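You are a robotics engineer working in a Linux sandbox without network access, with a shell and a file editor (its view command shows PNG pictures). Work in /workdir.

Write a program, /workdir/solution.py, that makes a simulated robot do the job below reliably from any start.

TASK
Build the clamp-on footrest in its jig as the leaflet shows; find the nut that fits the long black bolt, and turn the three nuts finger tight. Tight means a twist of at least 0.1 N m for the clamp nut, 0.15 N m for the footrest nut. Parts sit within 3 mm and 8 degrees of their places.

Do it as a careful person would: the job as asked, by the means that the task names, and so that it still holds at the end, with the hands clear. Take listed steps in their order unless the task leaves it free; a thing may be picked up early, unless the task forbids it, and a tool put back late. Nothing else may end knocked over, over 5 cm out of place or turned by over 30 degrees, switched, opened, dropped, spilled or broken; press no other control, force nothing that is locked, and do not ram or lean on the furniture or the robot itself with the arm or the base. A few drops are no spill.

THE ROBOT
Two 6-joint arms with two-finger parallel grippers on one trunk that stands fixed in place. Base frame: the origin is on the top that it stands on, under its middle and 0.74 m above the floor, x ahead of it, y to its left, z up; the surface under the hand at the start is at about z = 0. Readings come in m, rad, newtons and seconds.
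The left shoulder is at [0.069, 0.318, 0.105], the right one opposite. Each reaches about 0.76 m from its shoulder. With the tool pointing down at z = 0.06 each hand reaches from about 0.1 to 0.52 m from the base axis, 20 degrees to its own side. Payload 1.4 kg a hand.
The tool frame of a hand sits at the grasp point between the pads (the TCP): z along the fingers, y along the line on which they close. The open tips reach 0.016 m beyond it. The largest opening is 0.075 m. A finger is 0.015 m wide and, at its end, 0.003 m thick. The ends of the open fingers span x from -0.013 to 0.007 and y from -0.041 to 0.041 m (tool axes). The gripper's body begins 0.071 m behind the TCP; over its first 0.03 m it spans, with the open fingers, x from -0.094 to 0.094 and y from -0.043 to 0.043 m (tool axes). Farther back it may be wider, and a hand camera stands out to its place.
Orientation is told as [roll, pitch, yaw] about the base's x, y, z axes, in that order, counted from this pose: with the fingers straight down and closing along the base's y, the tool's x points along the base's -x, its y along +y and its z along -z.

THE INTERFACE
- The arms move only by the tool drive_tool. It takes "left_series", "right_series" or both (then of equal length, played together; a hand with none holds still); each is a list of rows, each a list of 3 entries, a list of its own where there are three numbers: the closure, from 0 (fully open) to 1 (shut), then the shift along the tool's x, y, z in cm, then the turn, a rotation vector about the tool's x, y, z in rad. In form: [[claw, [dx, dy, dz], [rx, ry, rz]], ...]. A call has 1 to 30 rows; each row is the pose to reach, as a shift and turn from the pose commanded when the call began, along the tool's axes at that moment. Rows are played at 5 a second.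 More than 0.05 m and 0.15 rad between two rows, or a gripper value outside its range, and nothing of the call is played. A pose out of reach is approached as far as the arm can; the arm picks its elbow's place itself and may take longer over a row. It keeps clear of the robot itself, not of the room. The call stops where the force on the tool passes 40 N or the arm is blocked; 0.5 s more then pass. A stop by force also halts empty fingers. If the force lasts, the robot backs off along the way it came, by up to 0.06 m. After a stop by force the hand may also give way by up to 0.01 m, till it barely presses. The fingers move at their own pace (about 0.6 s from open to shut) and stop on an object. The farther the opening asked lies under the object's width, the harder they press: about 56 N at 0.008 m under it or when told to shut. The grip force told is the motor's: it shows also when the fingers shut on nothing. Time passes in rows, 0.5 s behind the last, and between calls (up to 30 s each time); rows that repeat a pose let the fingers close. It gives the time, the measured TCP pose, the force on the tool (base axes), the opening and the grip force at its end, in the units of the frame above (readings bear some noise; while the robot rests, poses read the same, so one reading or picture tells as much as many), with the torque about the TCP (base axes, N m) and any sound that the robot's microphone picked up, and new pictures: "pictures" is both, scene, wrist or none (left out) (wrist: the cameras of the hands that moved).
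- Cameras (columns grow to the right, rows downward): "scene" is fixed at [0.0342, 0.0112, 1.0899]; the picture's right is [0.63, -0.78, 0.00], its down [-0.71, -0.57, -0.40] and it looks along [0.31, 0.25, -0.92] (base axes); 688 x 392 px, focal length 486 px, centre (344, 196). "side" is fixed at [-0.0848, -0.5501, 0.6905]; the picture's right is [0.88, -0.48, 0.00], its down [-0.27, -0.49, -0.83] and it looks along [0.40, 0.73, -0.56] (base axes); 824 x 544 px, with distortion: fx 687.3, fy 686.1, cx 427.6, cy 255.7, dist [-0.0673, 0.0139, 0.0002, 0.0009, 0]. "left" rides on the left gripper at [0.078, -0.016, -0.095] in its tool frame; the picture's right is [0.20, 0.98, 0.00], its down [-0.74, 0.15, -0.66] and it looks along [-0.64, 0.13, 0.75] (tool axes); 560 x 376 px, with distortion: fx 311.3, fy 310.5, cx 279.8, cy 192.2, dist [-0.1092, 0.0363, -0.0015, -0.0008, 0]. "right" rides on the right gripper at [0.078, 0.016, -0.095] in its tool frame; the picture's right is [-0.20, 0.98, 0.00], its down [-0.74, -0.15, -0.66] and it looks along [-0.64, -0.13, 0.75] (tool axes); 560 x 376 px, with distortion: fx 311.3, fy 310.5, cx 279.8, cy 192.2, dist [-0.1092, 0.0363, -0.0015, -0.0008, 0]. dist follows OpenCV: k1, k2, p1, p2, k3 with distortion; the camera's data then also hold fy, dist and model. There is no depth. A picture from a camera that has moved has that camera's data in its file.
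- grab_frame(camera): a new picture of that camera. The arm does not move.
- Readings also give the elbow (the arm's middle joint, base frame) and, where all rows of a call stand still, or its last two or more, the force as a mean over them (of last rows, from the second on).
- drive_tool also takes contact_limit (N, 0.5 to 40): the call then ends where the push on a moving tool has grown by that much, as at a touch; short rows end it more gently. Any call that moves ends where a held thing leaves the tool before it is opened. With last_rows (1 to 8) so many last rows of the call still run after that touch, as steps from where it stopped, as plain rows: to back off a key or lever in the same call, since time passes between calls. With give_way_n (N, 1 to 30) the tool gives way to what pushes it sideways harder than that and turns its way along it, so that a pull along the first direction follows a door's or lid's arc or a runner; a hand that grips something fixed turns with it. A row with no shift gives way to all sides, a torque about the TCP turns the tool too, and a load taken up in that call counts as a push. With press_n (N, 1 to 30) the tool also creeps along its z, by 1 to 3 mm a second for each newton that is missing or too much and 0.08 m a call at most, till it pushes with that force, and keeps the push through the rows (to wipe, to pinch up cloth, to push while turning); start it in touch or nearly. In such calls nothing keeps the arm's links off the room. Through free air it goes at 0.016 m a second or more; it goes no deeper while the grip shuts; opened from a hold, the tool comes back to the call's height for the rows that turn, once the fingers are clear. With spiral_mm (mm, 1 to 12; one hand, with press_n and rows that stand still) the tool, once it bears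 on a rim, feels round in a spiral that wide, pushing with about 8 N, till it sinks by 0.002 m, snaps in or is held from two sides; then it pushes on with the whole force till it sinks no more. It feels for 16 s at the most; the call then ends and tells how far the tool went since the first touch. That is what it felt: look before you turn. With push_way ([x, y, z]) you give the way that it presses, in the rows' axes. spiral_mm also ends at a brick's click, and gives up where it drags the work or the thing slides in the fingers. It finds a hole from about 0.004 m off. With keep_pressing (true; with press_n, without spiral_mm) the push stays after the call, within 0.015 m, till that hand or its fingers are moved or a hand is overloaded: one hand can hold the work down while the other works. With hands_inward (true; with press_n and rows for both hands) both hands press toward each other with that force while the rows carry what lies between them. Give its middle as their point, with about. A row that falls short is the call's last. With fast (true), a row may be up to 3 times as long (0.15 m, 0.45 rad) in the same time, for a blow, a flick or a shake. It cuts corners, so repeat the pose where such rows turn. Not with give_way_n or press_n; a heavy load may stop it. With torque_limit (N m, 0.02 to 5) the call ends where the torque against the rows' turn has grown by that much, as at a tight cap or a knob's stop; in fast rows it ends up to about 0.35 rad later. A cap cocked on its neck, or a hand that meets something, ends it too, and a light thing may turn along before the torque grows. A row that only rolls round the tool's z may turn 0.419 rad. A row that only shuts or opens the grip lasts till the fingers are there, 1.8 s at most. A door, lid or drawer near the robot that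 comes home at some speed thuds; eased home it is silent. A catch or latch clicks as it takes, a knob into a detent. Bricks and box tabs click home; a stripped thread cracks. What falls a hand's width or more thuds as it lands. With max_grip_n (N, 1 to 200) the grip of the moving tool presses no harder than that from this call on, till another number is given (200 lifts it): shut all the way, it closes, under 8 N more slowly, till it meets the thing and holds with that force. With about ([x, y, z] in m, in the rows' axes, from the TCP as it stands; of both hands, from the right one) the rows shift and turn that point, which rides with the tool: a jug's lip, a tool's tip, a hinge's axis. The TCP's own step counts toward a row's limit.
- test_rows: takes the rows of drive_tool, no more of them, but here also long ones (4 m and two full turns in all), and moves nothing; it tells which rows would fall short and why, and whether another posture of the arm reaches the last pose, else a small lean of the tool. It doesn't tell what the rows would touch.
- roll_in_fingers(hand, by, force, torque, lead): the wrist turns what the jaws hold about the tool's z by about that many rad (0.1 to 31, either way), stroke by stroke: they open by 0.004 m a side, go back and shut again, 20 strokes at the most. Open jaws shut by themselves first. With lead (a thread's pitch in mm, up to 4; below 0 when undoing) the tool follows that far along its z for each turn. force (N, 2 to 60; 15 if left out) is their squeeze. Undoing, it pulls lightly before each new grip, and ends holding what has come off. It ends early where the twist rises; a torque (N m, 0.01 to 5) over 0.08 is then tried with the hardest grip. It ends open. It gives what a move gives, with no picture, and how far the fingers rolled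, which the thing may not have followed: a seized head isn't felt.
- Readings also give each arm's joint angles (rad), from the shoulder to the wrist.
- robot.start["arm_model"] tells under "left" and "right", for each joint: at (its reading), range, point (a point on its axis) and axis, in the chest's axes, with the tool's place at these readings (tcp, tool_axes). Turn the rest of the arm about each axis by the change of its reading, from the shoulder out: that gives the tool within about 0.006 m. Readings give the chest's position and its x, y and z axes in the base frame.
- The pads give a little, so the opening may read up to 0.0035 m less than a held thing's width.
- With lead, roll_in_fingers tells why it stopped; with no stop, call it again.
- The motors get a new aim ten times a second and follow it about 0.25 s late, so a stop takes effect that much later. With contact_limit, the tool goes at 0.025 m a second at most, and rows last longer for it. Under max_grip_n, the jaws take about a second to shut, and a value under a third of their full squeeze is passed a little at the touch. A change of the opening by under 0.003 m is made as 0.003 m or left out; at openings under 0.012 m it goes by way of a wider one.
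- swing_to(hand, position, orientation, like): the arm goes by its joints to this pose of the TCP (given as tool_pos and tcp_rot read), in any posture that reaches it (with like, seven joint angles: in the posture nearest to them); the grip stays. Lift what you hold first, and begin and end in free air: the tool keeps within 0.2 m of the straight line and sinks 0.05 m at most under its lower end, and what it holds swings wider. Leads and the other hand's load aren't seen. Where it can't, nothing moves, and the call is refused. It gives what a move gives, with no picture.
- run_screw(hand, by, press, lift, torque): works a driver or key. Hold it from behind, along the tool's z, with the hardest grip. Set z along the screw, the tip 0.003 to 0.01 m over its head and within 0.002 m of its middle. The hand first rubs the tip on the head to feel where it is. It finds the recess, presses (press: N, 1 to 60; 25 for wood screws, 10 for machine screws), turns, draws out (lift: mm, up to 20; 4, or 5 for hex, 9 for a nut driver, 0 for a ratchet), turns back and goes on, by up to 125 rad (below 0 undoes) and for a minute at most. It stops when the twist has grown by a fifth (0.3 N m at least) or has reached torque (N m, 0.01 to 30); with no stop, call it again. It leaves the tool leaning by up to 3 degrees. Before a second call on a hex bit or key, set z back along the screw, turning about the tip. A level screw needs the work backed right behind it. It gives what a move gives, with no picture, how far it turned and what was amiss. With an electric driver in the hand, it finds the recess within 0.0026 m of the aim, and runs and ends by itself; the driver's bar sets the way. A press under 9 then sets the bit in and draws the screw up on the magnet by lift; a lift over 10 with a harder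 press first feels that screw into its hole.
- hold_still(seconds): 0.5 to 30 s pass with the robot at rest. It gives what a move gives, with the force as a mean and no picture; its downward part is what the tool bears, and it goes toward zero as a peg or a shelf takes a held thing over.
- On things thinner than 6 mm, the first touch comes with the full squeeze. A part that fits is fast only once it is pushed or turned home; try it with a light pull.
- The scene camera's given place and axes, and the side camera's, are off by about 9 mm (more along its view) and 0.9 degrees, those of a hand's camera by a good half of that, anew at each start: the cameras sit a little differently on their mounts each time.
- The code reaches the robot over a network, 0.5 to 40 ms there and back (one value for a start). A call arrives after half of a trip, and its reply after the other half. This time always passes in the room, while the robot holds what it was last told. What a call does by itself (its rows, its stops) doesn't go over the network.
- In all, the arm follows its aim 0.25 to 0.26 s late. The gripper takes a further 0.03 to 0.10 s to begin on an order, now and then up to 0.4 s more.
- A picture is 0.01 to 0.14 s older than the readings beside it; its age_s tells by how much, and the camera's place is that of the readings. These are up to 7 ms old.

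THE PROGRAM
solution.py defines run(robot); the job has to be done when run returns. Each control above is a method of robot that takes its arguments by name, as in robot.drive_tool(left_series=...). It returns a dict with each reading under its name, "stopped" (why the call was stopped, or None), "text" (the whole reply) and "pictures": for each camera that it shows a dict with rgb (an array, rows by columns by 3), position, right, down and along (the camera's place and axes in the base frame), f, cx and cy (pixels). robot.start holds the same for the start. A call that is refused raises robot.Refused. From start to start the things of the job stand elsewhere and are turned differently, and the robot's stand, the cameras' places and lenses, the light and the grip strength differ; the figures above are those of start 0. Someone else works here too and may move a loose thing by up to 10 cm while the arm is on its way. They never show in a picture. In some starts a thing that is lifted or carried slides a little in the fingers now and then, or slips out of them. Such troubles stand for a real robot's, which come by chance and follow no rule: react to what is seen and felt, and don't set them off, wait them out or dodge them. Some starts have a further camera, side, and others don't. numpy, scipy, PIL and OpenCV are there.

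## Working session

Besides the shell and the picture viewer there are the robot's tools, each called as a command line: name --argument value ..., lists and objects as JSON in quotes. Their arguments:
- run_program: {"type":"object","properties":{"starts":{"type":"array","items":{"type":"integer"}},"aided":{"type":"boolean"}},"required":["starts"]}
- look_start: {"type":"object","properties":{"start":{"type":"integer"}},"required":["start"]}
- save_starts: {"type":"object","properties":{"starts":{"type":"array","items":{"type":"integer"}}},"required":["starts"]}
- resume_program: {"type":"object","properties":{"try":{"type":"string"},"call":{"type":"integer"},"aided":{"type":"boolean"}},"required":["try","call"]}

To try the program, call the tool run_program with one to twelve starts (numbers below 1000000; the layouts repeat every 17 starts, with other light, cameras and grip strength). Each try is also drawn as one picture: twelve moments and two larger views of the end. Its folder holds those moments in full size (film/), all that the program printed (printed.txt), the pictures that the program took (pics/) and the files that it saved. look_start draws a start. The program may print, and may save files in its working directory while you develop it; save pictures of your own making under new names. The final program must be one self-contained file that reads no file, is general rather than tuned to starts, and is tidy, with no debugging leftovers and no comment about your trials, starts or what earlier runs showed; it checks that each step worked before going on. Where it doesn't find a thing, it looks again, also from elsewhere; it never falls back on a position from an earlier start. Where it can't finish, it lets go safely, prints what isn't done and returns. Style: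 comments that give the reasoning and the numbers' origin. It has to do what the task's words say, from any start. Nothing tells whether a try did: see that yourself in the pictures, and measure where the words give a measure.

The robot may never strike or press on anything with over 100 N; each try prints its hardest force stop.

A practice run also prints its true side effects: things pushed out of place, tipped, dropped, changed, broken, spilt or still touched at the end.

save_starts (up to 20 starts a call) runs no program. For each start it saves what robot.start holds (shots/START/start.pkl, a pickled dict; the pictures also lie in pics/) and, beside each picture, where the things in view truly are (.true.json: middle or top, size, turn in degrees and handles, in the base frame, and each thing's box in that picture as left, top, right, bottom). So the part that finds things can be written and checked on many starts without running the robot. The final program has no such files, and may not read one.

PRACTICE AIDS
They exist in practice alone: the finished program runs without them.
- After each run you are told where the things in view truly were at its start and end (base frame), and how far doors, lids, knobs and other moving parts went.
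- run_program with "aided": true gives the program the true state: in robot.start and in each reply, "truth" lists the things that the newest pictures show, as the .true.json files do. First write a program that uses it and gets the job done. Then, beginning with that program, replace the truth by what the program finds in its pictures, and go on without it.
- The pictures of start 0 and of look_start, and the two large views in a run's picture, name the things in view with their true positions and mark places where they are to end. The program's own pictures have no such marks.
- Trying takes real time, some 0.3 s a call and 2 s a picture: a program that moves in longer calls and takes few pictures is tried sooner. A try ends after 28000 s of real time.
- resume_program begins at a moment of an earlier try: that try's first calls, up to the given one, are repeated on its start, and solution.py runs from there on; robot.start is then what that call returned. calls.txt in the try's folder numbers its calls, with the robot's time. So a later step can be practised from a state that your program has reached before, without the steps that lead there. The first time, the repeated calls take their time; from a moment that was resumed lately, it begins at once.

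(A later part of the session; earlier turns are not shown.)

```bash
cd /workdir; cat src/h_find.py
```

```text
# ---------------------------------------------------------------------------------- finding parts

DARK, GREY, RED, BRASS, PAPER, BARE = range(6)
SILVER_NUTS = ("footrest nut", "oversize nut", "undersize nut")
# For each kind: its colour, and the turn about its z after which it looks the same (0: any).
LOOKS = {"bolt": (DARK, PI / 3), "U-bolt": (GREY, PI), "tube": (RED, PI), "saddle": (GREY, PI),
         "bracket": (DARK, 2 * PI), "rubber": (DARK, 0), "washer": (GREY, 0), "clamp nut": (BRASS, PI / 3),
         "puck": (BRASS, 0), "leaflet": (PAPER, 2 * PI), **{kind: (GREY, PI / 3) for kind in SILVER_NUTS}}
# How well each kind's edges usually fit from near. What fits less than two thirds as well is something else.
FITS = {"bolt": 0.7, "U-bolt": 0.53, "tube": 0.8, "saddle": 0.72, "bracket": 0.72, "rubber": 0.8, "washer": 0.83,
        "clamp nut": 0.46, "puck": 0.5, **{kind: 0.62 for kind in SILVER_NUTS}}
BLOCKS = {"bracket": "rest", "washer": "puck"}


def resting(kind, turn=np.eye(4), lift=0):
    """The pose of a part, so turned, with its middle over the origin and its lowest point at this height."""
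    x, y, _ = turn[:3, :3] @ SHAPES[kind].centre
    return pose((-x, -y, lift - apply(turn, SHAPES[kind].corners)[:, 2].min())) @ turn


def lying_of(thing):
    """The resting pose with a thing's present tilt."""
    return resting(thing.kind, pose(turn=turn_of(inv(thing.place) @ thing.T)))


def laid_out(kind):
    """The ways in which a part may be laid out: level, and some of them on a block or half off it."""
    turns = {"bracket": [about("x", s * a) for s in (-1, 1) for a in (0.35, 0.48, 0.6)] + [*about("y", (-0.1, 0.1))],
             "washer": [about("z", yaw) @ about("x", a) for yaw in np.arange(0, 2 * PI, PI / 4) for a in (0.35, 0.55)]}
    level = [resting(kind, lift=0.003 * (kind == "U-bolt"))]        # that one stands in a holder
    return level + [resting(kind, lift=0.01)] * (kind in BLOCKS) + [resting(kind, turn) for turn in turns.get(kind, [])]


def fallen(kind):
    """The ways in which a part may lie after a fall, with its length along x: on its side, and upside down."""
    if "nut" in kind:       # on its flange's rim and the top of a flat
        side = resting(kind, about("y", PI / 2 + 0.27) @ about("z", PI / 6))
        return [*(about("z", np.arange(0, 2 * PI, PI / 6)) @ side), resting(kind, about("y", PI))]
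    side = {"bolt": about("y", PI / 2 + 0.035) @ about("z", PI / 6), "U-bolt": about("y", PI / 2) @ about("z", PI / 2),
            "rubber": about("y", PI / 2), "saddle": about("x", PI / 2), "bracket": about("x", PI / 2)}.get(kind)
    upturned = [resting(kind, about("x", PI))] * (kind == "saddle")
    return [] if side is None else [*(about("z", (0, PI)) @ resting(kind, side)), *upturned]


def righted(kind, lying):
    """The resting poses in which a part that has fallen over may be put down, to get it upright.

    Near the table the gripper can lean by 0.7 rad either way. That is enough for a squat part, which falls
    the rest of the way by itself, and is turned twice if it is upside down. The bracket only has to topple.
    """
    turn = {"saddle": 1.3, "clamp nut": 1.3, "footrest nut": 1.3, "bracket": 0.6}.get(kind)
    if not turn or tilt_of(lying) < 1:
        return [resting(kind)]
    axis = np.cross(lying[:3, 2], (0, 0, 1))
    axis = unit(axis) if norm(axis) > 0.3 else lying[:3, 0 if kind == "saddle" else 1]
    return [resting(kind, pose(turn=turn * axis) @ pose(turn=turn_of(lying)))]


def ramp(value, none, full):
    return np.clip((value - none) / (full - none), 0, 1)


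def tones(rgb):
    """Logarithms of brightness, of red over blue and of red over green: light only adds to them."""
    log = np.log(cv2.GaussianBlur(rgb, (0, 0), 0.8).astype(np.float32) + 4)
    return np.dstack([log.mean(2), log[..., 0] - log[..., 2], log[..., 0] - log[..., 1]])


def table_tone(views, jig):
    """The tones of the mat round the jig, in this camera and this light."""
    around = apply(jig, np.vstack([ring(r, 0, n=40) for r in (105, 125)]) * MM)
    pixels = [view.project(around) for view in views]
    return np.median(np.vstack([view.read(tones(view.rgb), at[view.shows(at)]) for view, at in zip(views, pixels)]), 0)


def colours(view):
    """How much each pixel looks like each colour, from 0 to 1.

    Against the table, red over blue is -0.4 on grey, black and white things, -0.95 on the jig and
    +0.15 on brass; brightness is -0.4 to -1.4 on black, -0.3 to 0.4 on steel and 0.6 on paper;
    red over green is +1 on the tube. Brass differs so little that it is told by its contrasts.
    """
    light, warm, red = np.moveaxis(tones(view.rgb) - view.hand.table.astype(np.float32), 2, 0)
    table = (abs(warm) < 0.12) & ~view.blind
    light = light - (np.median(light[table]) if table.mean() > 0.05 else 0)
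    neutral = ramp(warm, -0.1, -0.25) * ramp(warm, -0.8, -0.6)
    black = np.maximum(ramp(light, -0.15, -0.45) * ramp(warm, -0.03, -0.18), ramp(light, -0.6, -0.9))
    busy = np.sqrt(cv2.GaussianBlur((light - cv2.GaussianBlur(light, (0, 0), 3)) ** 2, (0, 0), 1.5))
    return np.dstack([black * ramp(warm, -0.8, -0.6), neutral * ramp(light, -0.8, -0.45), ramp(red, 0.3, 0.55),
                      ramp(busy, 0.03, 0.1) * ramp(warm, -0.15, 0) * ramp(red, 0.15, 0.06),
                      neutral * ramp(light, 0, 0.3),
                      ramp(abs(warm), 0.2, 0.12) * ramp(busy, 0.035, 0.02)]).astype(np.float32)


class Chart:
    """The colours of the space over the table, at a few heights, averaged over some views.

    A point inside a thing has the thing's colour from every side, and a point beside it has not.
    """
    STEP = 2.5 * MM
    LEVELS = np.array([2, 6, 12, 24, 45, 65, 95]) * MM

    def __init__(self, bench, views, centre, half):
        self.views = views
        n = 4 * int(half / self.STEP / 2)
        self.corner = centre[:2] - (n - 1) / 2 * self.STEP
        coarse = (np.arange(n // 4) * 4 + 1.5) * self.STEP
        points = grid(self.LEVELS, self.corner[0] + coarse, self.corner[1] + coarse)[:, [1, 2, 0]]
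        total = np.zeros((len(self.LEVELS), n, n, 7), np.float32)
        for view in views:
            robot = bench.robot_in(view)
            image = np.dstack([colours(view) * ~robot[..., None], np.where(robot, 0.15, 1)])
            image = (image * ~view.blind[..., None]).astype(np.float32)
            local = apply(inv(view.T), points).reshape(len(self.LEVELS), n // 4, n // 4, 3)
            for level, at in zip(total, local):
                pixels = cv2.resize(view.pixels(at).astype(np.float32), (n, n))
                weight = cv2.resize(((at[..., 2] > 0.03) / (0.04 + (at ** 2).sum(2))).astype(np.float32), (n, n))
                for part in (slice(0, 4), slice(4, 7)):
                    level[..., part] += cv2.remap(np.ascontiguousarray(image[..., part]), pixels, None,
                                                  cv2.INTER_LINEAR) * weight[..., None]
        self.shares = total[..., :6] / (total[..., 6:] + 0.5)

    def place(self, cell):
        return np.r_[self.corner + np.multiply(cell, self.STEP), 0]

    def at(self, points, colour, level=0):
        cells = np.round((points[..., :2] - self.corner) / self.STEP).astype(int)
        inside = ((cells >= 0) & (cells < self.shares.shape[1])).all(-1)
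        cells = cells.clip(0, self.shares.shape[1] - 1)
        return inside * self.shares[level, cells[..., 0], cells[..., 1], colour]

    def bare(self):
        """Points of the table, 2 cm apart, with nothing within 3 cm."""
        clear = ndimage.minimum_filter(ndimage.uniform_filter(self.shares[0, ..., BARE], 5), 21, mode="constant") > 0.5
        return self.corner + np.argwhere(clear[::8, ::8]) * 8 * self.STEP

    def peaks(self, kind, rest, yaws, count, known=()):
        """Poses (the rest pose, turned and shifted) at which the kind's colour fills its shape and no more.

        They lie where bare table is near, and outside of the known things.
        """
        shape, colour = SHAPES[kind], LOOKS[kind][0]
        margin = 0.02 if kind == "leaflet" else 0.007
        reach = int((norm(apply(rest, shape.corners)[:, :2], axis=1).max() + margin) / self.STEP) + 1
        steps = np.arange(-reach, reach + 1) * self.STEP
        points = grid(self.LEVELS, steps, steps)[:, [1, 2, 0]]
        distance = shape.distance(apply(inv(rest), points), 2 * margin).reshape(-1, len(steps), len(steps))
        inside = distance < 0.5 * MM
        beside = (distance > 0.35 * margin) & (distance < margin)
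        if kind == "leaflet":       # only its front counts; behind it is the wall
            front = (points[:, 0] < 0.05).reshape(distance.shape) & (self.LEVELS < 0.03)[:, None, None]
            inside, beside = inside & front, beside & front
        beside &= inside.any((1, 2), keepdims=True)
        kernels = (inside / inside.sum() - beside / beside.sum()).astype(np.float32)
        scores = []
        for yaw in yaws:
            turn = cv2.getRotationMatrix2D((reach, reach), np.degrees(yaw), 1)
            scores.append(sum(cv2.filter2D(np.ascontiguousarray(level[..., colour]), -1,
                                           cv2.warpAffine(kernel, turn, kernel.shape), borderType=cv2.BORDER_CONSTANT)
                              for level, kernel in zip(self.shares, kernels) if kernel.any()))
        score, turn = np.max(scores, 0), np.argmax(scores, 0)
        score *= ndimage.uniform_filter(self.shares[0, ..., BARE], 33) > 0.12
        cells = np.argwhere((score == ndimage.maximum_filter(score, 61 if kind == "leaflet" else 9)) & (score > 0.1))
        found = []
        for cell in sorted(map(tuple, cells), key=lambda cell: -score[cell]):
            thing = Thing(kind, pose(self.place(cell)) @ about("z", yaws[turn[cell]]) @ rest)
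            thing.rest, thing.score = rest, score[cell]
            foot = thing.centre[None] * (1, 1, 0) + (0, 0, 0.003)
            if all(other.shape.distance(apply(inv(other.T), foot), 0.01) > 0.002 for other in known):
                found.append(thing)
            if len(found) == count:
                break
        return found

    def best_views(self, thing, count):
        """The nearest views that show most of the thing."""
        def merit(view):
            local = apply(inv(view.T) @ thing.T, thing.shape.points[::5])
            share = (view.shows(view.pixels(local)) & (local[:, 2] > 0.03)).mean()
            return (share > 0.6) * share ** 2 / norm(local.mean(0))
        return sorted(filter(merit, self.views), key=merit)[::-1][:count]


def freedom(thing):
    """The doubt in a loose thing's pose. Only one that leans on a block may have any height and tilt."""
    aslant = 0.05 < tilt_of(thing.rest) < 1
    return np.array([2 * MM, 2 * MM, 2 * MM * aslant, 0.1 * aslant, 0.1 * aslant, 0.1])


def agreement(thing, views, others):
    """A thing's score. The views disagree by as much as the nuts differ in size, so each gets its own shift."""
    return np.mean([scan(thing, [view], square(3 * MM, 0.5 * MM), others=others)[1] for view in views] or 0)


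def refine(kind, place, rests, views, others=()):
    """The thing of this kind that fits best near a place, lying in one of these ways."""
    trials, span = [], 6 * MM + 0.09 * SHAPES[kind].radius
    for rest in rests:
        period = LOOKS[kind][1] if abs(rest[2, 2]) > 0.99 else 0 if SHAPES[kind].radius < 0.02 else PI
        yaws = np.arange(0, PI / 3, PI / 12) if 0 < period < 2 else np.arange(-0.1, 0.11, 0.05) if period else [0]
        thing = Thing(kind, place @ rest)
        turns = inv(rest) @ about("z", np.r_[yaws, np.add(yaws, PI)] if kind == "bracket" else yaws) @ rest
        thing.T, thing.score = scan(thing, views, square(span, 1 * MM), turns, others)
        thing.rests, thing.rest = rests, rest
        trials.append(thing)
    trials = sorted(trials, key=lambda thing: -thing.score)[:3]
    for thing in trials:
        if thing.score > 0.12:
            thing.T = locate(thing, views, freedom(thing), (3, 3, 2, 2), others)
        thing.score = agreement(thing, views, others)
    return max(trials, key=lambda thing: thing.score - 0.03 * (tilt_of(thing.rest) > 0.05))


def candidates(chart, kind, known, may_have_fallen=False):
    """The things of this kind that the chart and its pictures suggest."""
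    groups = [laid_out(kind)]
    if may_have_fallen and "nut" in kind:       # these make the same blot however they lie
        groups[0] += fallen(kind)
    elif may_have_fallen and fallen(kind):
        groups = [groups[0] + fallen(kind)[2:], fallen(kind)[:2]]
    found = []
    for rests in groups:
        yaws = [0] if LOOKS[kind][1] < 2 and tilt_of(rests[0]) < 1 else np.arange(0, PI, PI / 16)
        for blot in chart.peaks(kind, rests[0], yaws, 10, known):
            views = chart.best_views(blot, 4)
            found.append(refine(kind, blot.place, rests, views))
            found[-1].score = (found[-1].score + 0.5 * blot.score) * min(len(views) / 3, 1)
    return found


def cloud(bench, views, colour, centre, known, step=3 * MM):
    """How much the space over a place has a colour from all sides, apart from the known things.

    Returns a function of points, and the points that have the most of it.
    """
    steps = np.arange(-40, 41) * step
    cells = grid(centre[0] + steps, centre[1] + steps, np.arange(step / 2, 0.17, step))
    total, count = 0, 1
    for view in views:
        alike = [view.silhouette(thing.shape, inv(view.T) @ thing.T) for thing in known
                 if thing.kind in LOOKS and LOOKS[thing.kind][0] == colour]
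        pixels = view.project(cells)
        tells = view.shows(pixels) & ~view.read(ndimage.binary_dilation(np.any([bench.robot_in(view), *alike], 0)), pixels)
        total, count = total + tells * view.read(colours(view)[..., colour], pixels), count + tells
    shares = total / count
    for thing in known:
        busy = np.flatnonzero(shares > 0.1)
        shares[busy] *= thing.shape.distance(apply(inv(thing.T), cells[busy]), 2 * MM) > 0
    volume = shares.reshape(len(steps), len(steps), -1)

    def share_at(points):
        return ndimage.map_coordinates(volume, np.moveaxis(points - cells[0], -1, 0) / step, order=1)
    return share_at, cells[shares >= 0.6 * np.sort(shares)[-20]]


def perched(bench, views, kind, centre, known):
    """Things of this kind round a place that lie anyhow: on the jig, or leaning on something.

    Poses are drawn at random, bettered till the kind's colour fills them and no more, and then fitted to the edges.
    """
    shape, random = SHAPES[kind], np.random.default_rng(0)
    share_at, seeds = cloud(bench, views, LOOKS[kind][0], centre, known)
    points = random.uniform(shape.corners.min(0) - 7 * MM, shape.corners.max(0) + 7 * MM, (5000, 3))
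    distance = shape.distance(points, 0.02)
    inside, beside = points[distance < 0][:80], points[abs(distance - 5 * MM) < 2 * MM][:80]

    def filled(poses):
        return share_at(apply(poses, inside)).mean(-1) - 0.7 * share_at(apply(poses, beside)).mean(-1)

    poses = (pose(random.choice(seeds, 20000), Rotation.from_quat(random.normal(size=(20000, 4))).as_rotvec())
             @ pose(-random.choice(inside, 20000)))
    poses = poses[np.argsort(-filled(poses))[:60]]
    for spread in np.geomspace(8, 1, 12) * MM:
        nudges = random.normal(size=(60, 6)) * spread / np.repeat((1, 0.02), 3) * random.uniform(size=(60, 6)) ** 2
        trials = moved(poses[:, None] @ pose(shape.centre), nudges * (np.arange(60) > 0)[:, None]) @ pose(-shape.centre)
        poses = trials[np.arange(len(poses)), filled(trials).argmax(1)]
    found, tried = [], []
    for T in poses[np.argsort(-filled(poses))]:
        if len(tried) < 12 and all(abs(shape.distance(apply(inv(other) @ T, shape.points[::9]), 0.02)).max() > 4 * MM
                                   for other in tried):
            tried.append(T)
            found.append(refine_freely(Thing(kind, T), views, known))
            found[-1].score += 0.5 * filled(found[-1].T)
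    return found


def refine_freely(thing, views, others):
    """The thing that fits best near this one, in any pose."""
    thing = Thing(thing.kind, thing.T)
    thing.T, _ = scan(thing, views, square(4 * MM, 1 * MM, np.arange(-4, 5) * MM), others=others, slack=1 * MM)
    thing.T = locate(thing, views, [2 * MM] * 3 + [0.2] * 3, (8, 6, 5, 4, 3, 3, 2, 2), others)
    thing.score = agreement(thing, views, others)
    return thing


def find(chart, kinds, known):
    """The likeliest thing of each of these kinds, as far as there is one. Each place goes to what fits it best.

    Real things score about 0.6 or more; what scores less is mostly a shadow, or a part of something else.
    """
    found, wanted = [], list(kinds)
    for thing in sorted((thing for kind in sorted(set(kinds)) for thing in candidates(chart, kind, known)),
                        key=lambda thing: -thing.score):
        if thing.kind in wanted and thing.score > 0.5 and not any(overlap(thing, other) for other in found):
            wanted.remove(thing.kind)
            found.append(thing)
    return found


def find_leaflets(chart, jig):
    """The leaflet behind the jig, the wall behind that, and the other work places' leaflets, which are assumed."""
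    found = chart.peaks("leaflet", np.eye(4), np.arange(-0.24, 0.25, 0.03), 3)
    for leaflet in found:       # by its colour it seems a centimetre or two too near; its edges tell better
        leaflet.T, leaflet.score = scan(leaflet, chart.views, square(24 * MM, 2 * MM) + (0.01, 0, 0),
                                        about("z", np.arange(-0.1, 0.11, 0.01)), [jig])
    for best in sorted(found, key=lambda leaflet: -leaflet.score)[:1]:
        if best.score > 0.4:
            own = Thing("leaflet", best.T @ pose((-5 * MM, 0, 0)))
            wall = Thing("wall", pose((apply(best.T, own.shape.corners)[:, 0].max(), 0, 0)), WALL)
            return [own, wall] + [Thing("leaflet", pose(own.T[:3, 3] - (0, y, 0))) for y in (0.52, 0.94)]
    return []


def find_block(thing, yaw, views, others):
    """The block that a thing lies on, leans on or lies beside, which stands square to the jig; or None."""
    shape, best, flat = SHAPES[BLOCKS[thing.kind]], None, thing.T[2, 3] < 2 * MM
    for shift in square(thing.shape.radius + shape.radius + 10 * MM, 10 * MM):
        block = Thing(BLOCKS[thing.kind], pose(thing.centre * (1, 1, 0) + shift) @ about("z", yaw))
        if overlap(block, thing, (-18 if flat else -8) * MM) and not (flat and overlap(block, thing, 2.5 * MM)):
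            block.T, block.score = scan(block, views, square(5 * MM, 1 * MM), others=[thing, *others])
            if block.score > (best.score if best else 0.35 if flat else 0.25):
                best = best if any(overlap(block, other) for other in others) else block
    return best


def overlap(a, b, depth=1 * MM):
    return any(p.shape.distance(apply(inv(p.T) @ q.T, q.shape.points[::7]), 0.02).min() < -depth
               for p, q in ((a, b), (b, a))) or norm((a.centre - b.centre)[:2]) < 0.008
```

```bash
cd /workdir; cat src/i_grip.py; cat t49.py; cat dev.py devrun.py | head -150
```

```text
# ---------------------------------------------------------------------------------- grips

# For each kind: the grips' places along its x, turns about its z (at 0 the fingers close along its y)
# and widths; the heights of the fingertips over its origin; and how much of the pads lies on it.
GRIPS = {
    "bolt": ([(0, yaw, 12) for yaw in (0, 15, 30, 45)], (45, 60, 75, 88), 12),
    "U-bolt": ([(0, 90, 46)], (36, 44), 12),
    "tube": ([(x, 0, 28) for x in (-28, -22, 22, 28)], (-6,), 11),
    "saddle": ([(-19, 0, 22.2), (19, 0, 22.2), (0, 0, 22.2), (0, 90, 58.2)], (3, 6), 10),
    "bracket": ([(x, yaw, 30) for x in range(-44, 29, 9) for yaw in (0, 180)], (-3, 0.5), 6),
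    "rubber": ([(0, 0, 34)], (20, 32, 45, 56), 12),
    "washer": ([(0, 0, 32)], (0.3,), 3),
    "clamp nut": ([(0, 0, 12.9)], (5.5,), 6),
    "footrest nut": ([(0, 0, 19)], (6,), 8),
}
PAD = np.array([(x, 0, z) for z in np.arange(-10, 14.51, 0.25) for x in np.arange(-30, 6.31, 0.35)]) * MM
PAD = PAD[FINGER.distance(PAD, 0.01) < 1e-6]
SQUEEZE = {"rubber": 14}        # in newtons, where it is not to be the hardest
GAP = 5 * MM            # between each open finger and the part
LIFT = np.array([0, 5, 20, 35]) * MM    # the way up from the table that has to be free


def leaning_grips(places, band):
    """The tool's poses, the widths and the costs of grips at some places, each with its width and cost.

    A place is a pose between the fingertips, and the pads hold on for a band above it. A grip may
    lean about the line on which the fingers close: the wrist cannot hold the tool upright high
    over the table, and the gripper has to keep clear of the long bolt.
    """
    found = []
    for pitch in np.arange(-1.2, 1.21, 0.1):
        leaning = about("y", pitch) @ DOWN
        pad = apply(leaning, PAD)
        lowest = pad[:, 2].min()
        middle = pad[pad[:, 2] < lowest + band, 0].mean()
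        found += [(place @ pose((-middle, 0, -lowest)) @ leaning, width, cost + (pitch + 0.1) ** 2)
                  for place, width, cost in places]
    return [np.array(column) for column in zip(*found)]


@functools.cache
def grips(kind):
    """All grips on a kind, in its own frame. Far from its middle, a part's weight twists it in the fingers."""
    places, heights, band = GRIPS[kind]
    return leaning_grips([(pose((x * MM, 0, height * MM)) @ about("z", np.radians(yaw)), width * MM,
                           (x / 80) ** 2 + 0.3 * (0 < height < 1))
                          for (x, yaw, width), height in itertools.product(places, heights)], band * MM)


def rough_grips(thing):
    """Grips that only serve to put a part elsewhere, however it lies; in its own frame.

    The fingers close level and low. They may start from beside the part, and draw it away from what is near.
    """
    is_round, places = LOOKS[thing.kind][1] < 2 and abs(thing.T[2, 2]) > 0.99, []
    for back in inv(thing.T) @ thing.place @ about("z", [0, PI / 2] if thing.kind == "saddle" else [0]):
        points = apply(inv(back), thing.shape.points)
        for x in [0] if is_round else np.linspace(-0.3, 0.3, 5) * np.ptp(points[:, 0]):
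            y, z = points[abs(points[:, 0] - x) < 6 * MM, 1:].T
            middle = (y.min() + y.max()) / 2
            height = z[abs(y - middle) > np.ptp(y) / 2 - 0.3 * MM].min()
            T = back @ pose((x, middle, max(height - 6 * MM, 0.7 * MM)))
            places += [(T @ about("z", yaw), np.ptp(y), (x / 0.08) ** 2)
                       for yaw in np.arange(0, 6.2, PI / 12 if is_round else PI)]
    T, widths, costs = leaning_grips(places, 8 * MM)
    body = thing.shape.distance(apply(T, BODY_BALLS[:, :3]).reshape(-1, 3), 0.04).reshape(len(T), -1)
    keep = (body - BODY_BALLS[:, 3]).min(1) > 2 * MM
    aside = np.outer((0, -0.5, 0.5, -1, 1), (OPEN - widths[keep]) / 2 - GAP)
    return ((T[keep] @ pose(np.multiply.outer(aside, (0, 1, 0)))).reshape(-1, 4, 4),
            (widths[keep] + 2 * abs(aside)).ravel(), (costs[keep] + 25 * abs(aside)).ravel())


def twins(kind):
    """The turns about its z that leave a part as it is."""
    return about("z", np.arange(0, 2 * PI - 0.01, LOOKS[kind][1] or PI / 12))


def raised(poses, heights):
    """For each pose, the way straight up from it."""
    return up(heights) @ poses[:, None]


def own_width(thing, grip, width):
    """A thing's width in a grip, which may start from beside it."""
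    return width - 2 * abs(apply(inv(grip), thing.shape.centre[None])[0, 1])


def lifted(hand, thing, poses):
    """The ways up from the table for a thing at these poses, its own or twins of that; slant by slant.

    Only next to the arm's base is there a need to slant. A thing that leans is gripped aslant,
    where the lower finger rides on the table till it has closed.
    """
    tilt = tilt_of(thing.T)
    sunk = (GAP + 4 * MM) * np.sin(tilt) - apply(thing.T, thing.shape.corners)[:, 2].min()
    slants = SLANTS if norm(thing.centre[:2] - hand.arm.base) < 0.12 else SLANTS[:1]
    ways = way_up(LIFT, slants)[:, None] @ up(max(sunk, 0) * (thing.kind == "bracket" and tilt < 1)) @ poses[:, None]
    return ways.reshape(-1, len(LIFT), 4, 4)


def plan_grip(bench, hand, choices, ends, thing=None, spurned=()):
    """The best of these grips for a part that has to go along one of the ways given for each end of its trip.

    Each end is a stack of ways, and each way a stack of the part's poses, from where it rests.
    thing is the part, if it has yet to be taken, and spurned lists poses of the tool that have failed.
    Returns the cost, the grip's pose and width, and which way to take at each end; or None.
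    """
    T, widths, costs = choices
    paths, rough = [], []
    for ways in ends:
        tools = ways[:, None] @ T[:, None]
        paths.append(hand.solve(tools))
        x, y, z, height = np.moveaxis(tools[:, :, 0, 2], -1, 0)
        tips = height + TIP * z - 5 * MM * abs(x) - (widths / 2 + GAP) * abs(y)
        room = hand.arm.room(paths[-1]).min(2) * (tips > 0)
        rough.append(np.where(room > 0.03, 2 * ramp(room, 0.25, 0) ** 2, np.inf))
        gap = hand.own_gap(paths[-1][room > 0.03]).min(1)
        rough[-1][room > 0.03] += np.where(gap > -3 * MM, np.maximum(1.4 - gap / 0.013, 0) ** 2, np.inf)
        for failed in spurned:      # it is the same with the fingers' places changed
            off = inv(failed) @ tools[:, :, 0]
            turn = 2 - abs(off[..., 1, 1]) - off[..., 2, 2]
            rough[-1] += 2 * np.exp(-(norm(off[..., :3, 3], axis=-1) / 0.012) ** 2 - turn / 0.1)
    bounds = costs + sum(cost.min(0) for cost in rough)
    best = None
    for j in np.argsort(bounds):
        if bounds[j] >= (best[0] - 0.05 if best else np.inf):
            break
        total, chosen = costs[j], []
        for q, cost in zip(paths, rough):
            ways = np.flatnonzero(np.isfinite(cost[:, j]))
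            gap = bench.clearance(hand, q[ways, j].reshape(-1, 6), widths[j] + 2 * GAP).reshape(len(ways), -1)
            # Where the part rests, the fingertips are meant to be close to what it rests on.
            least = gap[:, 1:].min(1)
            if thing and not chosen and own_width(thing, T[j], widths[j]) < widths[j] - GAP:
                for opening in np.linspace(own_width(thing, T[j], widths[j]), widths[j], 3):     # they close a long way
                    gap[:, 0] = np.minimum(gap[:, 0], bench.clearance(hand, q[ways, j, 0], opening, skip=[thing]))
            cost = np.where((gap[:, 0] > 0) & (least > 1.5 * MM), cost[ways, j] + 3 * ramp(least, 4.5 * MM, 0) ** 2, np.inf)
            limit = best[0] if best else np.inf
            k = next((k for k in np.argsort(cost) if total + cost[k] < limit and hand.allowed(q[ways[k], j])), None)
            if k is None:
                break
            total += cost[k]
            chosen.append(ways[k])
        else:
            best = total, T[j], widths[j], chosen
    return best


def still_gripped(part, tool, width, shifts):
    """Those of the shifts that leave some of a held part between the pads."""
    pad = apply(tool, PAD[::37] + (0, width / 2, 0))
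    distance = part.shape.distance(apply(inv(part.T), (pad - shifts[:, None]).reshape(-1, 3)), 0.01)
    return shifts[(distance.reshape(len(shifts), -1).min(1) < 2.5 * MM) | (norm(shifts, axis=1) < 2 * MM)]


def between_pads(part, views, tool, width, others, touching):
    """The pose of a held part, which may have slid and swung between the pads; only upward if it touches something."""
    pads = tool @ up(0.008)

    def shown(T):
        return sum(len(view.edges(part.shape, inv(view.T) @ T)[0]) for view in views) + 1

    def refined(T):
        """A pose in which less of the part shows fits more easily by chance, and counts less."""
        trial = Thing(part.kind, T, part.shape)
        trial.T = locate(trial, views, [2 * MM, 0.3 * MM, 2 * MM, 0.01, 0.04, 0.015], (5, 4, 3, 2, 2), others, pads)
        return trial.T, scan(trial, views, np.zeros((1, 3)))[1] * min(shown(trial.T) / shown(part.T) / 0.8, 1)

    def merit(trial):
        """Scores vary by 0.05 or so. Only a clearly better fit proves a slide, and small slides are the likelier."""
        slide = norm(apply(trial[0], part.shape.points) - apply(part.T, part.shape.points), axis=1).mean()
        return trial[1] - 0.08 * ramp(slide, 3 * MM, 7 * MM) - 3 * slide

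    shifts = grid(np.arange(-30, 30.1, 1.2), [0], np.arange(-18, 30.1, 1.2)) @ tool[:3, :3].T * MM
    shifts = still_gripped(part, tool, width, shifts[shifts[:, 2] > (-2 * MM if touching else -1)])
    swings = inv(part.T) @ pads @ about("y", np.arange(-0.45, 0.46, 0.03)) @ inv(pads) @ part.T
    rough = [scan(part, views, shifts, [swing], slack=1.2 * MM) for swing in swings]
    return max([refined(T) for T in [part.T] + [T for T, _ in sorted(rough, key=merit)[-5:]]], key=merit)[0]
# the free search on logged views: run kind firstcall nviews
from rp import *; mm=lib.mm
def views_after(run,kind,call,count):
    V=[]; seated=[]; tr=[]
    for n,k,r,job,R in stream(run):
        if n=='note:check' and not V: seated=[Thing(a,T) for a,T in k['things'] if a!='jig']
        if n=='grab_frame' and k['camera']=='left' and r['_n']>=call:
            V.append(job.hand.look()); tr.append(r)
            if len(V)==count: return job,V,seated,tr
def show(V,things,name):
    ims=[]
    for v in V:
        im=v.rgb.copy()
        for t,c in zip(things,[(0,255,0),(255,0,255),(255,255,0)]):
            for p in v.edges(t.shape,inv(v.T)@t.T)[1][::2]: im[int(p[1]),int(p[0])]=c
        c=v.project(things[0].centre[None])[0].astype(int); x,y=np.clip(c[0]-130,0,300),np.clip(c[1]-100,0,176); ims.append(im[y:y+200,x:x+260])
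    ims+=[0*ims[0]]*(-len(ims)%3); cv2.imwrite(name,cv2.resize(np.vstack([np.hstack(ims[i:i+3]) for i in range(0,len(ims),3)]),None,fx=1.5,fy=1.5)[...,::-1])
if __name__=='__main__':
  for run,kind,call,count,at in eval(sys.argv[1]):
    run=glob.glob('runs/'+run)[0]; job,V,seated,tr=views_after(run,kind,call,count); c=apply(job.jig.T,np.array([[*at,0]])/1000)[0]
    seated=[t for t in seated if t.kind!=kind or 'nut' in kind and t.T[1,3]<job.jig.T[1,3]+.03]; known=[job.jig]+seated; t0=time.time()
    _,cams=measure(V,[],[],known,(6,4,3,2))
    for v,T in zip(V,cams): v.T=T
    F=sorted(perched(job.bench,V,kind,c,known),key=lambda t:-t.score)
    g=[x for x in (true_of(run,job,r,kind,F[0].centre) for r in tr) if x[1]['tilt']>=0]; p,t=g[-1]
    print(run[-3:],kind,'%.0fs'%(time.time()-t0),'true tilt',t['tilt'],[('%.2f'%f.score,mm(f.centre-p),int(np.degrees(tilt_of(f.T)))) for f in F[:4]],flush=True)
    show(V[:6],F[:1],'v/p%s.png'%run[-3:])
import pickle,time,numpy as np
from kin import *
class Log:
    """records every call and reply"""
    def __init__(s,robot):
        s.r=robot; s.start=robot.start; s.Refused=robot.Refused; s.f=open('log.pkl','wb'); s.n=0; s.last=robot.start
        pickle.dump(('start',{},robot.start),s.f); s.f.flush()
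    def __getattr__(s,name):
        def f(**k):
            t=time.time()
            s.n+=1
            r=getattr(s.r,name)(**k)
            if 'left_joint angles' in r: s.last=r
            r2=dict(r); r2['_real']=time.time()-t; r2['_n']=s.n
            pickle.dump((name,k,r2),s.f); s.f.flush()
            return r
        return f
    def note(s,tag,**k): pickle.dump(('note:'+tag,k,{}),s.f); s.f.flush()
def load(p):
    L=[]
    with open(p+'/log.pkl','rb') as f:
        while True:
            try: L.append(pickle.load(f))
            except EOFError: break
    return L
class H:
    def __init__(s,robot,hand):
        s.r=robot; s.h=hand; s.arm=Arm(robot.start,hand); s.last=robot.start; s.claw=0; s.cp=None
    @property
    def p(s): return np.array(s.last[s.h+'_tool_pos'])
    @property
    def R(s): return rpy2R(s.last[s.h+'_tcp_rot'])
    @property
    def q(s): return np.array(s.last[s.h+'_joint angles'])[IDX]
    def swing(s,p,R):
        s.last=s.r.swing_to(hand=s.h,position=[float(x) for x in p],orientation=[float(x) for x in R2rpy(R)]); s.cp=np.array(p,float); s.cR=R
        s.r.note('cmd',p=s.cp,R=s.cR)
    def path(s,poses,**k):
        rows=[[s.claw,(100*s.cR.T@(p-s.cp)).tolist(),Rot.from_matrix(s.cR.T@R).as_rotvec().tolist()] for p,R in poses]
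        s.last=s.r.drive_tool(**{s.h+'_series':rows},**k); s.cp=np.array(poses[-1][0],float); s.cR=poses[-1][1]
        s.r.note('cmd',p=s.cp,R=s.cR)
        return s.last
    def go(s,p,R,step=0.03,astep=0.12,hold=0,**k):
        p=np.array(p,float); w=Rot.from_matrix(R@s.cR.T).as_rotvec()
        n=min(30-hold,int(max(1,np.ceil(np.linalg.norm(p-s.cp)/step),np.ceil(np.linalg.norm(w)/astep))))
        return s.path([(s.cp+(p-s.cp)*i/n,rv(w*i/n)@s.cR) for i in range(1,n+1)]+[(p,R)]*hold,**k)
    def look(s): return s.r.grab_frame(camera=s.h)['pictures'][s.h]
import io,sys
class _P(pickle.Pickler):
    def persistent_id(s,o):
        if isinstance(o,Log): return ('robot',)
        if isinstance(o,type) and o.__name__ in('Job','Hand','Arm','Bench','Thing','Shape','View','Step'): return ('class',o.__name__)
        if type(o).__name__=='Shape':
            g=type(o).__init__.__globals__
            for k,v in [*g['SHAPES'].items(),('jig',g['JIG'])]:
                if v is o: return ('shape',k)
def save(job,robot,name):
    with open(name+'.ck','wb') as f: _P(f).dump((job,robot.n))
    r=robot.last; pickle.dump((r['time'],np.r_[r['left_joint angles'],r['right_joint angles']]),open(name+'.key','wb'))
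    return robot.n
def restore(path,robot,g):
    class U(pickle.Unpickler):
        def persistent_load(s,p):
            if p[0]=='robot': return robot
            if p[0]=='class': return g[p[1]]
            return g['JIG'] if p[1]=='jig' else g['SHAPES'][p[1]]
    job,n=U(open('/workdir/runs/'+path+'.ck','rb')).load()
    if robot is not None: robot.n=n
    return job

def which(start,prefix):
    import glob
    q=np.r_[start['left_joint angles'],start['right_joint angles']]; best=[]
    for f in glob.glob('/workdir/runs/%s*/s*.key'%(prefix or '')):
        t,k=pickle.load(open(f,'rb')); best.append((round(np.abs(k-q).sum()+abs(t-start['time'])/100,2),f[14:-4]))
    return min(best)[1]
def upgrade(job,first):
    job.lookouts=[]; job.bench.wary=0
    for h in job.hands:
        if h.sample: h.sample.crept=np.eye(4)
    if not hasattr(job,'failed'):
        job.failed=[]; job.last_seen={}; job.lying=None
        for i,s in enumerate(job.steps): s.aim=s.thing.T if s.thing else None; s.stuck=False; s.done=i<first


import sys,time,pickle,os,traceback,builtins; sys.path.insert(0,'/workdir')
import dev
LOG=[]; SAID=[]
def note(*a,**k):
    builtins.print(*a,**k,file=LOG[0],flush=True)
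    if a and str(a[0]).startswith(('TROUBLE',)): builtins.print(str(a[0]),*a[1:])
def print(*a):
    builtins.print(*a,file=LOG[0],flush=True); t=' '.join(map(str,a))[:90]
    if t not in SAID[-1:] and 'test drop' not in t: builtins.print(t)
    SAID.append(t)
def mm(v): return str(np.round(np.asarray(v)*1000,1).tolist()).replace(' ','')
def run(robot):
    LOG[:]=[open('notes.txt','w')]
    robot=dev.Log(robot); np.set_printoptions(suppress=True,linewidth=200)
    try:
        if robot.start['time']>1:
            ck=dev.which(robot.start,RESUME); print('resumed',ck); job=dev.restore(ck,robot,globals()); first=int(ck.split('/s')[1]); dev.upgrade(job,first)
        else:
            job=Job(robot); job.set_up(); first=0; note('checkpoint 0 call',dev.save(job,robot,'s0'))
        HOOK(job)
        for i in range(first,LAST):
            job.do(job.steps[i]); note('checkpoint',i+1,'call',dev.save(job,robot,'s%d'%(i+1)))
        print('DONE')
    except Trouble as t: print('FAILED',[s.kind for s in job.steps if not s.done][0],t)
    except Exception: builtins.print(traceback.format_exc()[-330:]); return
    job.withdraw()

def DROPS(job,groups=((0,3,6,9),(1,4,7),(2,5,8)),fs=(0,.5,.85,1)):
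    """practice only: opens the fingers on the way to the jig, to try the recovery"""
    import re
    rng=np.random.default_rng(int(abs(job.robot.start['left_tool_pos'][0])*1e4)+int(abs(job.robot.start['right_tool_pos'][1])*1e4))
    todo={i:rng.choice(fs) for i in groups[rng.integers(len(groups))]}
    order=leaflet_steps(); h=job.hand; now=[None]
    install=Job.install; follow=Hand.follow; fetch=Workshop.fetch
    Job.tighten=lambda s,steps: None
    def fetch2(s,kind,ways):
        r=fetch(s,kind,ways); now[0]=s._i; return r
    def install2(s,step):
        s._i=next(i for i,o in enumerate(order) if o.kind==step.kind and np.allclose(o.seat,step.seat)); now[0]=None
        return install(s,step)
    def follow2(s,path,*a,**k):
        if s.held and now[0] in todo and len(np.atleast_2d(path))>3:
            f=todo.pop(now[0]); path=np.atleast_2d(path); follow(s,path[:max(1,int(f*len(path)))],*a,**k)
            s.grip(s.width+.008); s.grip(0); print('DROP',s.held.kind,f,mm((s.tool@s.held.T)[:3,3]),'jig',mm((inv(job.jig.T)@s.tool@s.held.T)[:2,3]))
            raise Stopped('test drop')
        return follow(s,path,*a,**k)
    Job.install=install2; Hand.follow=follow2; Workshop.fetch=fetch2
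```

```bash
cd /workdir; cat src/f_plan.py
```

```text
# ---------------------------------------------------------------------------------- keeping clear

WAIST = Shape([cylinder(42, 0, 150, n=12)])
# Where a hand's camera may have a thing (right and down, in focal lengths): best over the fingers. The camera
# looks outward, so that what is close to the arm's base shows only between them or beside them.
SPOTS = ((0, -0.25), (0, 0.25), (-0.55, -0.2), (0.55, -0.2))
# The ways up from the table: straight, and slanting to eight sides (so far aside for each unit of height).
SLANTS = np.vstack([np.zeros(3), ring(1.5, 0, n=8)])


def way_up(heights, slant=SLANTS[0], knee=8 * MM):
    """The shifts that lead straight up to the knee, and slanting from there; for one slant or a stack."""
    heights = np.asarray(heights)[:, None]
    return pose(heights * (0, 0, 1) + np.maximum(heights - knee, 0) * slant[..., None, :])


class Bench:
    """What stands on the table, and the ways round it."""

    def __init__(self, hands):
        self.hands = hands
        self.things = []
        # The camera's pole, as wide as its foot since the robot keeps that far off, and the arms' mounting plates.
        self.fixed = [Thing("pole", pose(), Shape([cylinder(55, 0, 900, n=12)], step=20))]
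        self.fixed += [Thing("plate", pose((*hand.arm.base, 0)), Shape([box(-37, 37, -100, 100, 0, 6)]))
                       for hand in hands]
        # Till the leaflets have been seen, a row of them is assumed as near as they can stand.
        self.leaflets = [Thing("leaflet", pose((0.39, y, 0))) for y in (-0.63, -0.21, 0.21, 0.63)]
        # The long bolt may stand so near the left arm's base that the upper arm knocks it over when it leans
        # out by 0.6 rad. So it leans less till that place has been seen.
        self.lean = 0.4
        self.wary = 0           # how much farther than usual the arms are to keep from the robot itself

    def clearance(self, hand, q, opening=None, held=None, skip=(), floor=0.0):
        """How far the arm, gripper and held thing keep from everything else, up to 2 cm.

        q is a stack of joint angles, and floor a height, or one for each.
        """
        q = np.atleast_2d(q)
        out = np.full(len(q), -1.0)
        ok = hand.arm.room(q) > -0.01
        if not ok.any():
            return out
        gripper, radii, arm, thick = hand.balls(q[ok], hand.width if opening is None else opening)
        tool = hand.tool_at(q[ok])
        gap = np.minimum(0.5 * (hand.own_gap(q[ok]) + 0.007 - self.wary), 0.02)      # counted short, as it is known less well
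        if held:
            load = apply(tool @ held.T, held.shape.points[::max(1, len(held.shape.points) // 150)])
            gripper, radii = np.concatenate([gripper, load], 1), np.r_[radii, np.zeros(load.shape[1])]
            gap = np.minimum(gap, np.where(load[..., 2] < 0.16, norm(load[..., :2] - hand.arm.base, axis=2), 1).min(1) - 0.045)
        gap = np.minimum(gap, (gripper[..., 2] - radii).min(1) - np.broadcast_to(floor, len(q))[ok])
        gap = np.minimum(gap, arm[:, 3:, 2].min(1) - thick - min(np.max(floor), 0.11))
        points = np.concatenate([gripper, arm], 1)
        radii = np.r_[radii, np.full(arm.shape[1], thick)]
        gap = np.minimum(gap, self.apart(hand, q[ok]) - 0.02 - self.wary)
        if hand is self.hands[0]:
            gap[q[ok, 1] > max(self.lean, hand.q[1] + 0.01)] = 0
        # Only postures whose gripper or arm comes near a thing are looked at closely.
        hull = np.concatenate([apply(tool, np.array([[0, 0, -0.04]])), arm], 1)
        for thing in self.fixed + self.leaflets + self.things:
            back = inv(thing.T)
            rough = thing.shape.distance(apply(back, hull.reshape(-1, 3)), 0.16).reshape(len(hull), -1)
            near = (rough[:, 0] < 0.16) | (rough.min(1) < thick + 0.02)
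            if near.any() and thing not in skip:
                local = apply(back, points[near].reshape(-1, 3))
                big = np.tile(radii > 0.0051, near.sum())
                distance = np.empty(len(local))
                distance[big] = thing.shape.distance(local[big], 0.02 + thick)
                distance[~big] = thing.shape.distance(local[~big], 0.025)
                gap[near] = np.minimum(gap[near], (distance.reshape(near.sum(), -1) - radii).min(1))
        out[ok] = gap
        return out

    def apart(self, hand, q, other_q=None):
        """How far a stack of postures keeps from the other arm."""
        ours, radii = hand.bulk(q)
        theirs, their_radii = hand.other.bulk(np.atleast_2d(hand.other.q if other_q is None else other_q))
        return np.min([(norm(ours[:, :, None] - balls, axis=-1) - radii[:, None] - their_radii).min((1, 2))
                       for balls in theirs], 0)

    def robot_in(self, view):
        """The pixels of a hand's picture that show the arms, their plates or the pole."""
        camera = inv(view.T)
        mask = np.any([view.silhouette(thing.shape, camera @ thing.T) for thing in self.fixed], 0).astype(np.uint8)
        for hand in self.hands:
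            _, _, arm, thick = hand.balls((view.q if view.hand is hand else hand.q)[None], OPEN)
            for ball in apply(camera, np.vstack([hand.column, arm[0, :12]])):
                if ball[2] > 0.05 and abs(ball[:2]).max() < 1.4 * ball[2]:
                    cv2.circle(mask, np.round(view.pixels(ball)).astype(int), int(view.focal[0] * thick / ball[2]), 1, -1)
        return mask > 0

    def lowest(self, hand, q):
        gripper, radii, _, _ = hand.balls(q, hand.width)
        low = (gripper[..., 2] - radii).min(1)
        if hand.held:
            low = np.minimum(low, apply(hand.tool_at(q) @ hand.held.T, hand.held.shape.corners)[..., 2].min(1))
        return low

    def route(self, hand, goal, margin=0.012):
        """Joint angles to pass on a way to the goal that is free by the margin, or failing that by a third of it.

        Low things that have no model, and parts that someone has moved, are cleared by a floor
        that rises from both ends of the way.
        """
        ends = np.array([hand.q, goal])
        places, lows = hand.tool_at(ends)[:, :3, 3], self.lowest(hand, ends)
        needs = np.minimum(self.clearance(hand, ends, held=hand.held) - 0.001, margin)

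        def free(a, b):
            q = np.linspace(a, b, int(self.length(hand, a, b) / 0.015) + 3)
            away = hand.tool_at(q)[:, None, :3, 3] - places
            floor = np.minimum((lows - 0.015 + 0.7 * norm(away[..., :2], axis=2)).min(1), hand.floor - 0.012)
            need = np.minimum((needs + 8 * margin * norm(away, axis=2)).min(1), margin)
            return all((self.clearance(hand, q[k::3], held=hand.held, floor=np.maximum(floor[k::3], 0))
                        >= need[k::3]).all() for k in range(3))

        if min(needs) < -0.5:
            raise Trouble("a pose is out of reach")
        if free(*ends):
            return [goal]
        # Trees of ways grow from both ends till they meet: first straight up, then at random into the open.
        random = np.random.default_rng(0)
        trees = [[[q]] for q in ends]
        for attempt in range(500):
            i = attempt % 2
            way = trees[i][0 if attempt < 16 else random.integers(len(trees[i]))]
            if attempt < 16 or random.uniform() < 0.3:
                via = self.higher(hand, way[-1], 0.02 * (attempt // 2 % 8 + 1))
            else:
                open_air = random.uniform((-0.4, -0.4, 1.0, 0.9, 1.4, 0), (0.4, 0.4, 1.8, 1.5, 1.75, 0))
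                open_air[[0, 5]] += way[-1][::5] + random.choice(3, 2) / 2 * (ends[1 - i] - way[-1])[::5]
                via = way[-1] + random.uniform(0.3, 1) * (open_air - way[-1])
            if hand.arm.room(via) > 0.03 and free(way[-1], via):
                trees[i].append(way + [via])
                for other in sorted(trees[1 - i], key=lambda other: norm(other[-1] - via))[:3]:
                    if free(via, other[-1]):
                        path = (way + [via] + other[::-1])[::1 - 2 * i]
                        for k in range(len(path) - 2, 0, -1):
                            if free(path[k - 1], path[k + 1]):
                                del path[k]
                        return np.array(path[1:])
        if margin > 0.005:
            return self.route(hand, goal, margin / 3)
        raise Trouble("no free way")

    @staticmethod
    def higher(hand, q, height):
        """The posture so much higher; pitched outward and drawn in where the wrist is at its limit."""
        T, pitches = hand.tool_at(q), np.arange(0, 1.3, 0.1)
        out = np.r_[T[:2, 3] - hand.arm.base, 0]
        poses = pose(turn=np.outer(pitches, np.cross(out, (0, 0, 1)) / norm(out))) @ T
        poses[:, :3, 3] = T[:3, 3] + (0, 0, height) - np.outer(0.1 * pitches * (norm(out) > 0.42), out)
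        postures = hand.solve(poses)
        return postures[(hand.arm.room(postures) > 0.03).argmax()]

    @staticmethod
    def length(hand, a, b):
        """About how far the gripper's farthest part goes between two postures."""
        T = hand.tool_at(np.linspace(a, b, 5))
        steps = inv(T[:-1]) @ T[1:]
        return (norm(steps[:, :3, 3], axis=1) + 0.12 * norm(turn_of(steps), axis=1)).sum()

    def travel(self, hand, goal, hold=4, opening=None, wary=0):
        """Go to these joint angles through free air. Each leg eases in and out, so no corner is cut.

        If the robot finds the way too near to itself, a wider one is taken from there.
        """
        path, at, self.wary = [], hand.q, wary
        try:
            route = self.route(hand, goal)
        finally:
            self.wary = 0
        for via in route:
            if norm(via - at) > 1e-6:
                n = int(max(self.length(hand, at, via) / (0.022 if hand.held else 0.03), abs(via - at).max() / 0.1)) + 2
                t = np.arange(1, n + 1) / n
                path += list(at + np.outer(t - 0.6 * np.sin(2 * PI * t) / (2 * PI), via - at))
                at = via
        try:
            hand.follow(path or [goal], hold=hold, opening=opening)
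        except FellShort:
            note("  short", hand.reply["stopped"])
            if wary > 0.03:
                raise
            self.travel(hand, goal, hold, opening, wary + 0.02)

    def back_off(self, hand, height):
        """Go up by this height: straight, or slanting away where the robot's own body is in the way."""
        knee = max(8 * MM - self.lowest(hand, hand.q[None])[0], 0)
        paths = hand.solve(way_up(np.linspace(0, height, int(height / 0.003) + 2)[1:], SLANTS, knee) @ hand.tool)
        if not hand.own_gap(paths[0]).min() < 0.015:
            return hand.rise(height)
        gaps = self.clearance(hand, paths.reshape(-1, 6), held=hand.held).reshape(len(paths), -1)
        hand.follow(paths[(gaps[:, 3:].min(1, initial=1) + gaps.mean(1)).argmax()], free=False)

    @staticmethod
    def viewpoints(hand, point, distances, spot=SPOTS[0], lowest=0.6):
        """Postures from which the camera has a point at this spot of its picture, and the cameras' poses.

        The camera looks down by the lowest angle or more.
        """
        heading, dip, spin, distance = grid(np.arange(-PI, PI, 0.3), np.arange(lowest, 1.5, 0.17),
                                            np.arange(-PI, PI, 0.35), distances).T
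        ray = np.array((*spot, 1)) / norm((*spot, 1))
        cameras = (pose(point) @ about("z", heading) @ about("y", PI / 2 + dip) @ about("z", spin) @ up(-distance)
                   @ pose(turn=np.cross(ray, (0, 0, 1)) / np.sinc(np.arccos(ray[2]) / PI)))
        tools = cameras @ inv(hand.mount())
        q = hand.solve(tools)
        keep = np.flatnonzero((hand.arm.room(q) > 0.06) & (abs(q[:, 4] - PI / 2) < 1) & (tools[:, 2, 3] > hand.floor + TIP))
        keep = keep[hand.own_gap(q[keep]) > 0.025]
        return q[keep], cameras[keep]

    def first_clear(self, hand, q, margin=0.012):
        """The index of the first of these postures that is clear of everything, or None."""
        for first in range(0, len(q), 20):
            clear = self.clearance(hand, q[first:first + 20], held=hand.held, floor=hand.floor - margin) >= margin
            if clear.any():
                return first + int(clear.argmax())
        return None

    def postures_to_see(self, hand, point, count):
        """A few near postures from which a point shows from well different sides."""
        options = [self.viewpoints(hand, point, (0.16, 0.19, 0.22, 0.26, 0.31, 0.37), spot) for spot in SPOTS]
        q, cameras = map(np.concatenate, zip(*options))
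        rays = cameras[:, :3, 3] - point
        distance = norm(rays, axis=1)
        rays /= distance[:, None]
        cost = 10 * distance + 1.5 * (np.arange(len(q)) >= len(options[0][0])) + 0.5 * (q[:, 4] - PI / 2) ** 2
        posts = [Thing("waist", pose((*other.arm.base, 0)), WAIST) for other in self.hands]
        for thing in self.fixed + self.leaflets + self.things + posts:
            back = inv(thing.T)
            if thing.shape.distance(apply(back, point[None]), 1)[0] > 0.012:
                cost += 3 * thing.shape.hides(apply(back, point[None])[0], apply(back, cameras[:, :3, 3]), 0.01)
        chosen, at = [], hand.q
        while len(chosen) < count:
            order = np.argsort(cost + 0.3 * norm(q - at, axis=1))[:400]
            first = self.first_clear(hand, q[order])
            if first is None:
                break
            at = q[order[first]]
            chosen.append(at)
            cost += 3 * np.exp(-(norm(rays - rays[order[first]], axis=1) / 0.5) ** 2)
        return np.array(chosen)

    def posture_to_watch(self, watcher, hand, way, first=None):
        """A posture from which to see the jig and what the other hand holds, as that goes through these postures.

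        It is to tell how far the part is from the holding hand's own camera or, given a first such
        posture, from there. So the best view is the one in which the part's edges would move the most
        if it slid along that camera's rays.
        """
        held, tools, jig = hand.held, hand.tool_at(way), next(thing for thing in self.things if thing.kind == "jig")
        part, theirs = tools[0] @ held.T, (tools[0] @ hand.mount())[:3, 3]
        points = apply(tools @ held.T, held.shape.points[::len(held.shape.points) // 40 + 1])
        middle, marks = points[0].mean(0), apply(jig.T, JIG.points[::10])
        if first is not None:
            theirs = np.r_[(watcher.tool_at(first) @ watcher.mount())[:2, 3], middle[2]]
        options = [self.viewpoints(watcher, (middle + jig.centre) / 2, np.arange(0.2, 0.5, 0.04), spot, 0.25)
                   for spot in SPOTS[:2]]
        q, cameras = map(np.concatenate, zip(*options))

        def shown(points):
            local = apply(inv(cameras), points.reshape(-1, 3))
            return (watcher.sample.shows(watcher.sample.pixels(local)) & (local[..., 2] > 0.1)).mean(1)

        eyes = cameras[:, :3, 3]
        merit = shown(points) ** 2 * shown(marks) / norm(eyes - middle, axis=1)
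        order = np.argsort(-merit * norm(np.cross(unit(eyes - middle), theirs - middle), axis=1))[:1500]
        order = order[self.apart(watcher, q[order], way) > 0.045]
        order = order[:900:len(order) // 500 + 1]
        for i in order:
            k = held.shape.seen(apply(inv(part), eyes[None, i])[0])[::3]
            at = apply(part, held.shape.points[k])
            moves = (unit(np.cross(at - eyes[i], held.shape.tangents[k] @ part[:3, :3].T)) * unit(at - theirs)).sum(1)
            for shape, T in hand.screens(tools[0]) + [(thing.shape, thing.T) for thing in self.fixed + self.things]:
                moves *= ~shape.hides(apply(inv(T), eyes[None, i])[0], apply(inv(T), at), 0)
            merit[i] *= norm(moves)
        order = order[np.argsort(-merit[order])]
        best = self.first_clear(watcher, q[order])
        if best is None:
            raise Trouble(f"the {watcher.side} hand cannot get a view of the jig")
        return q[order[best]]
```

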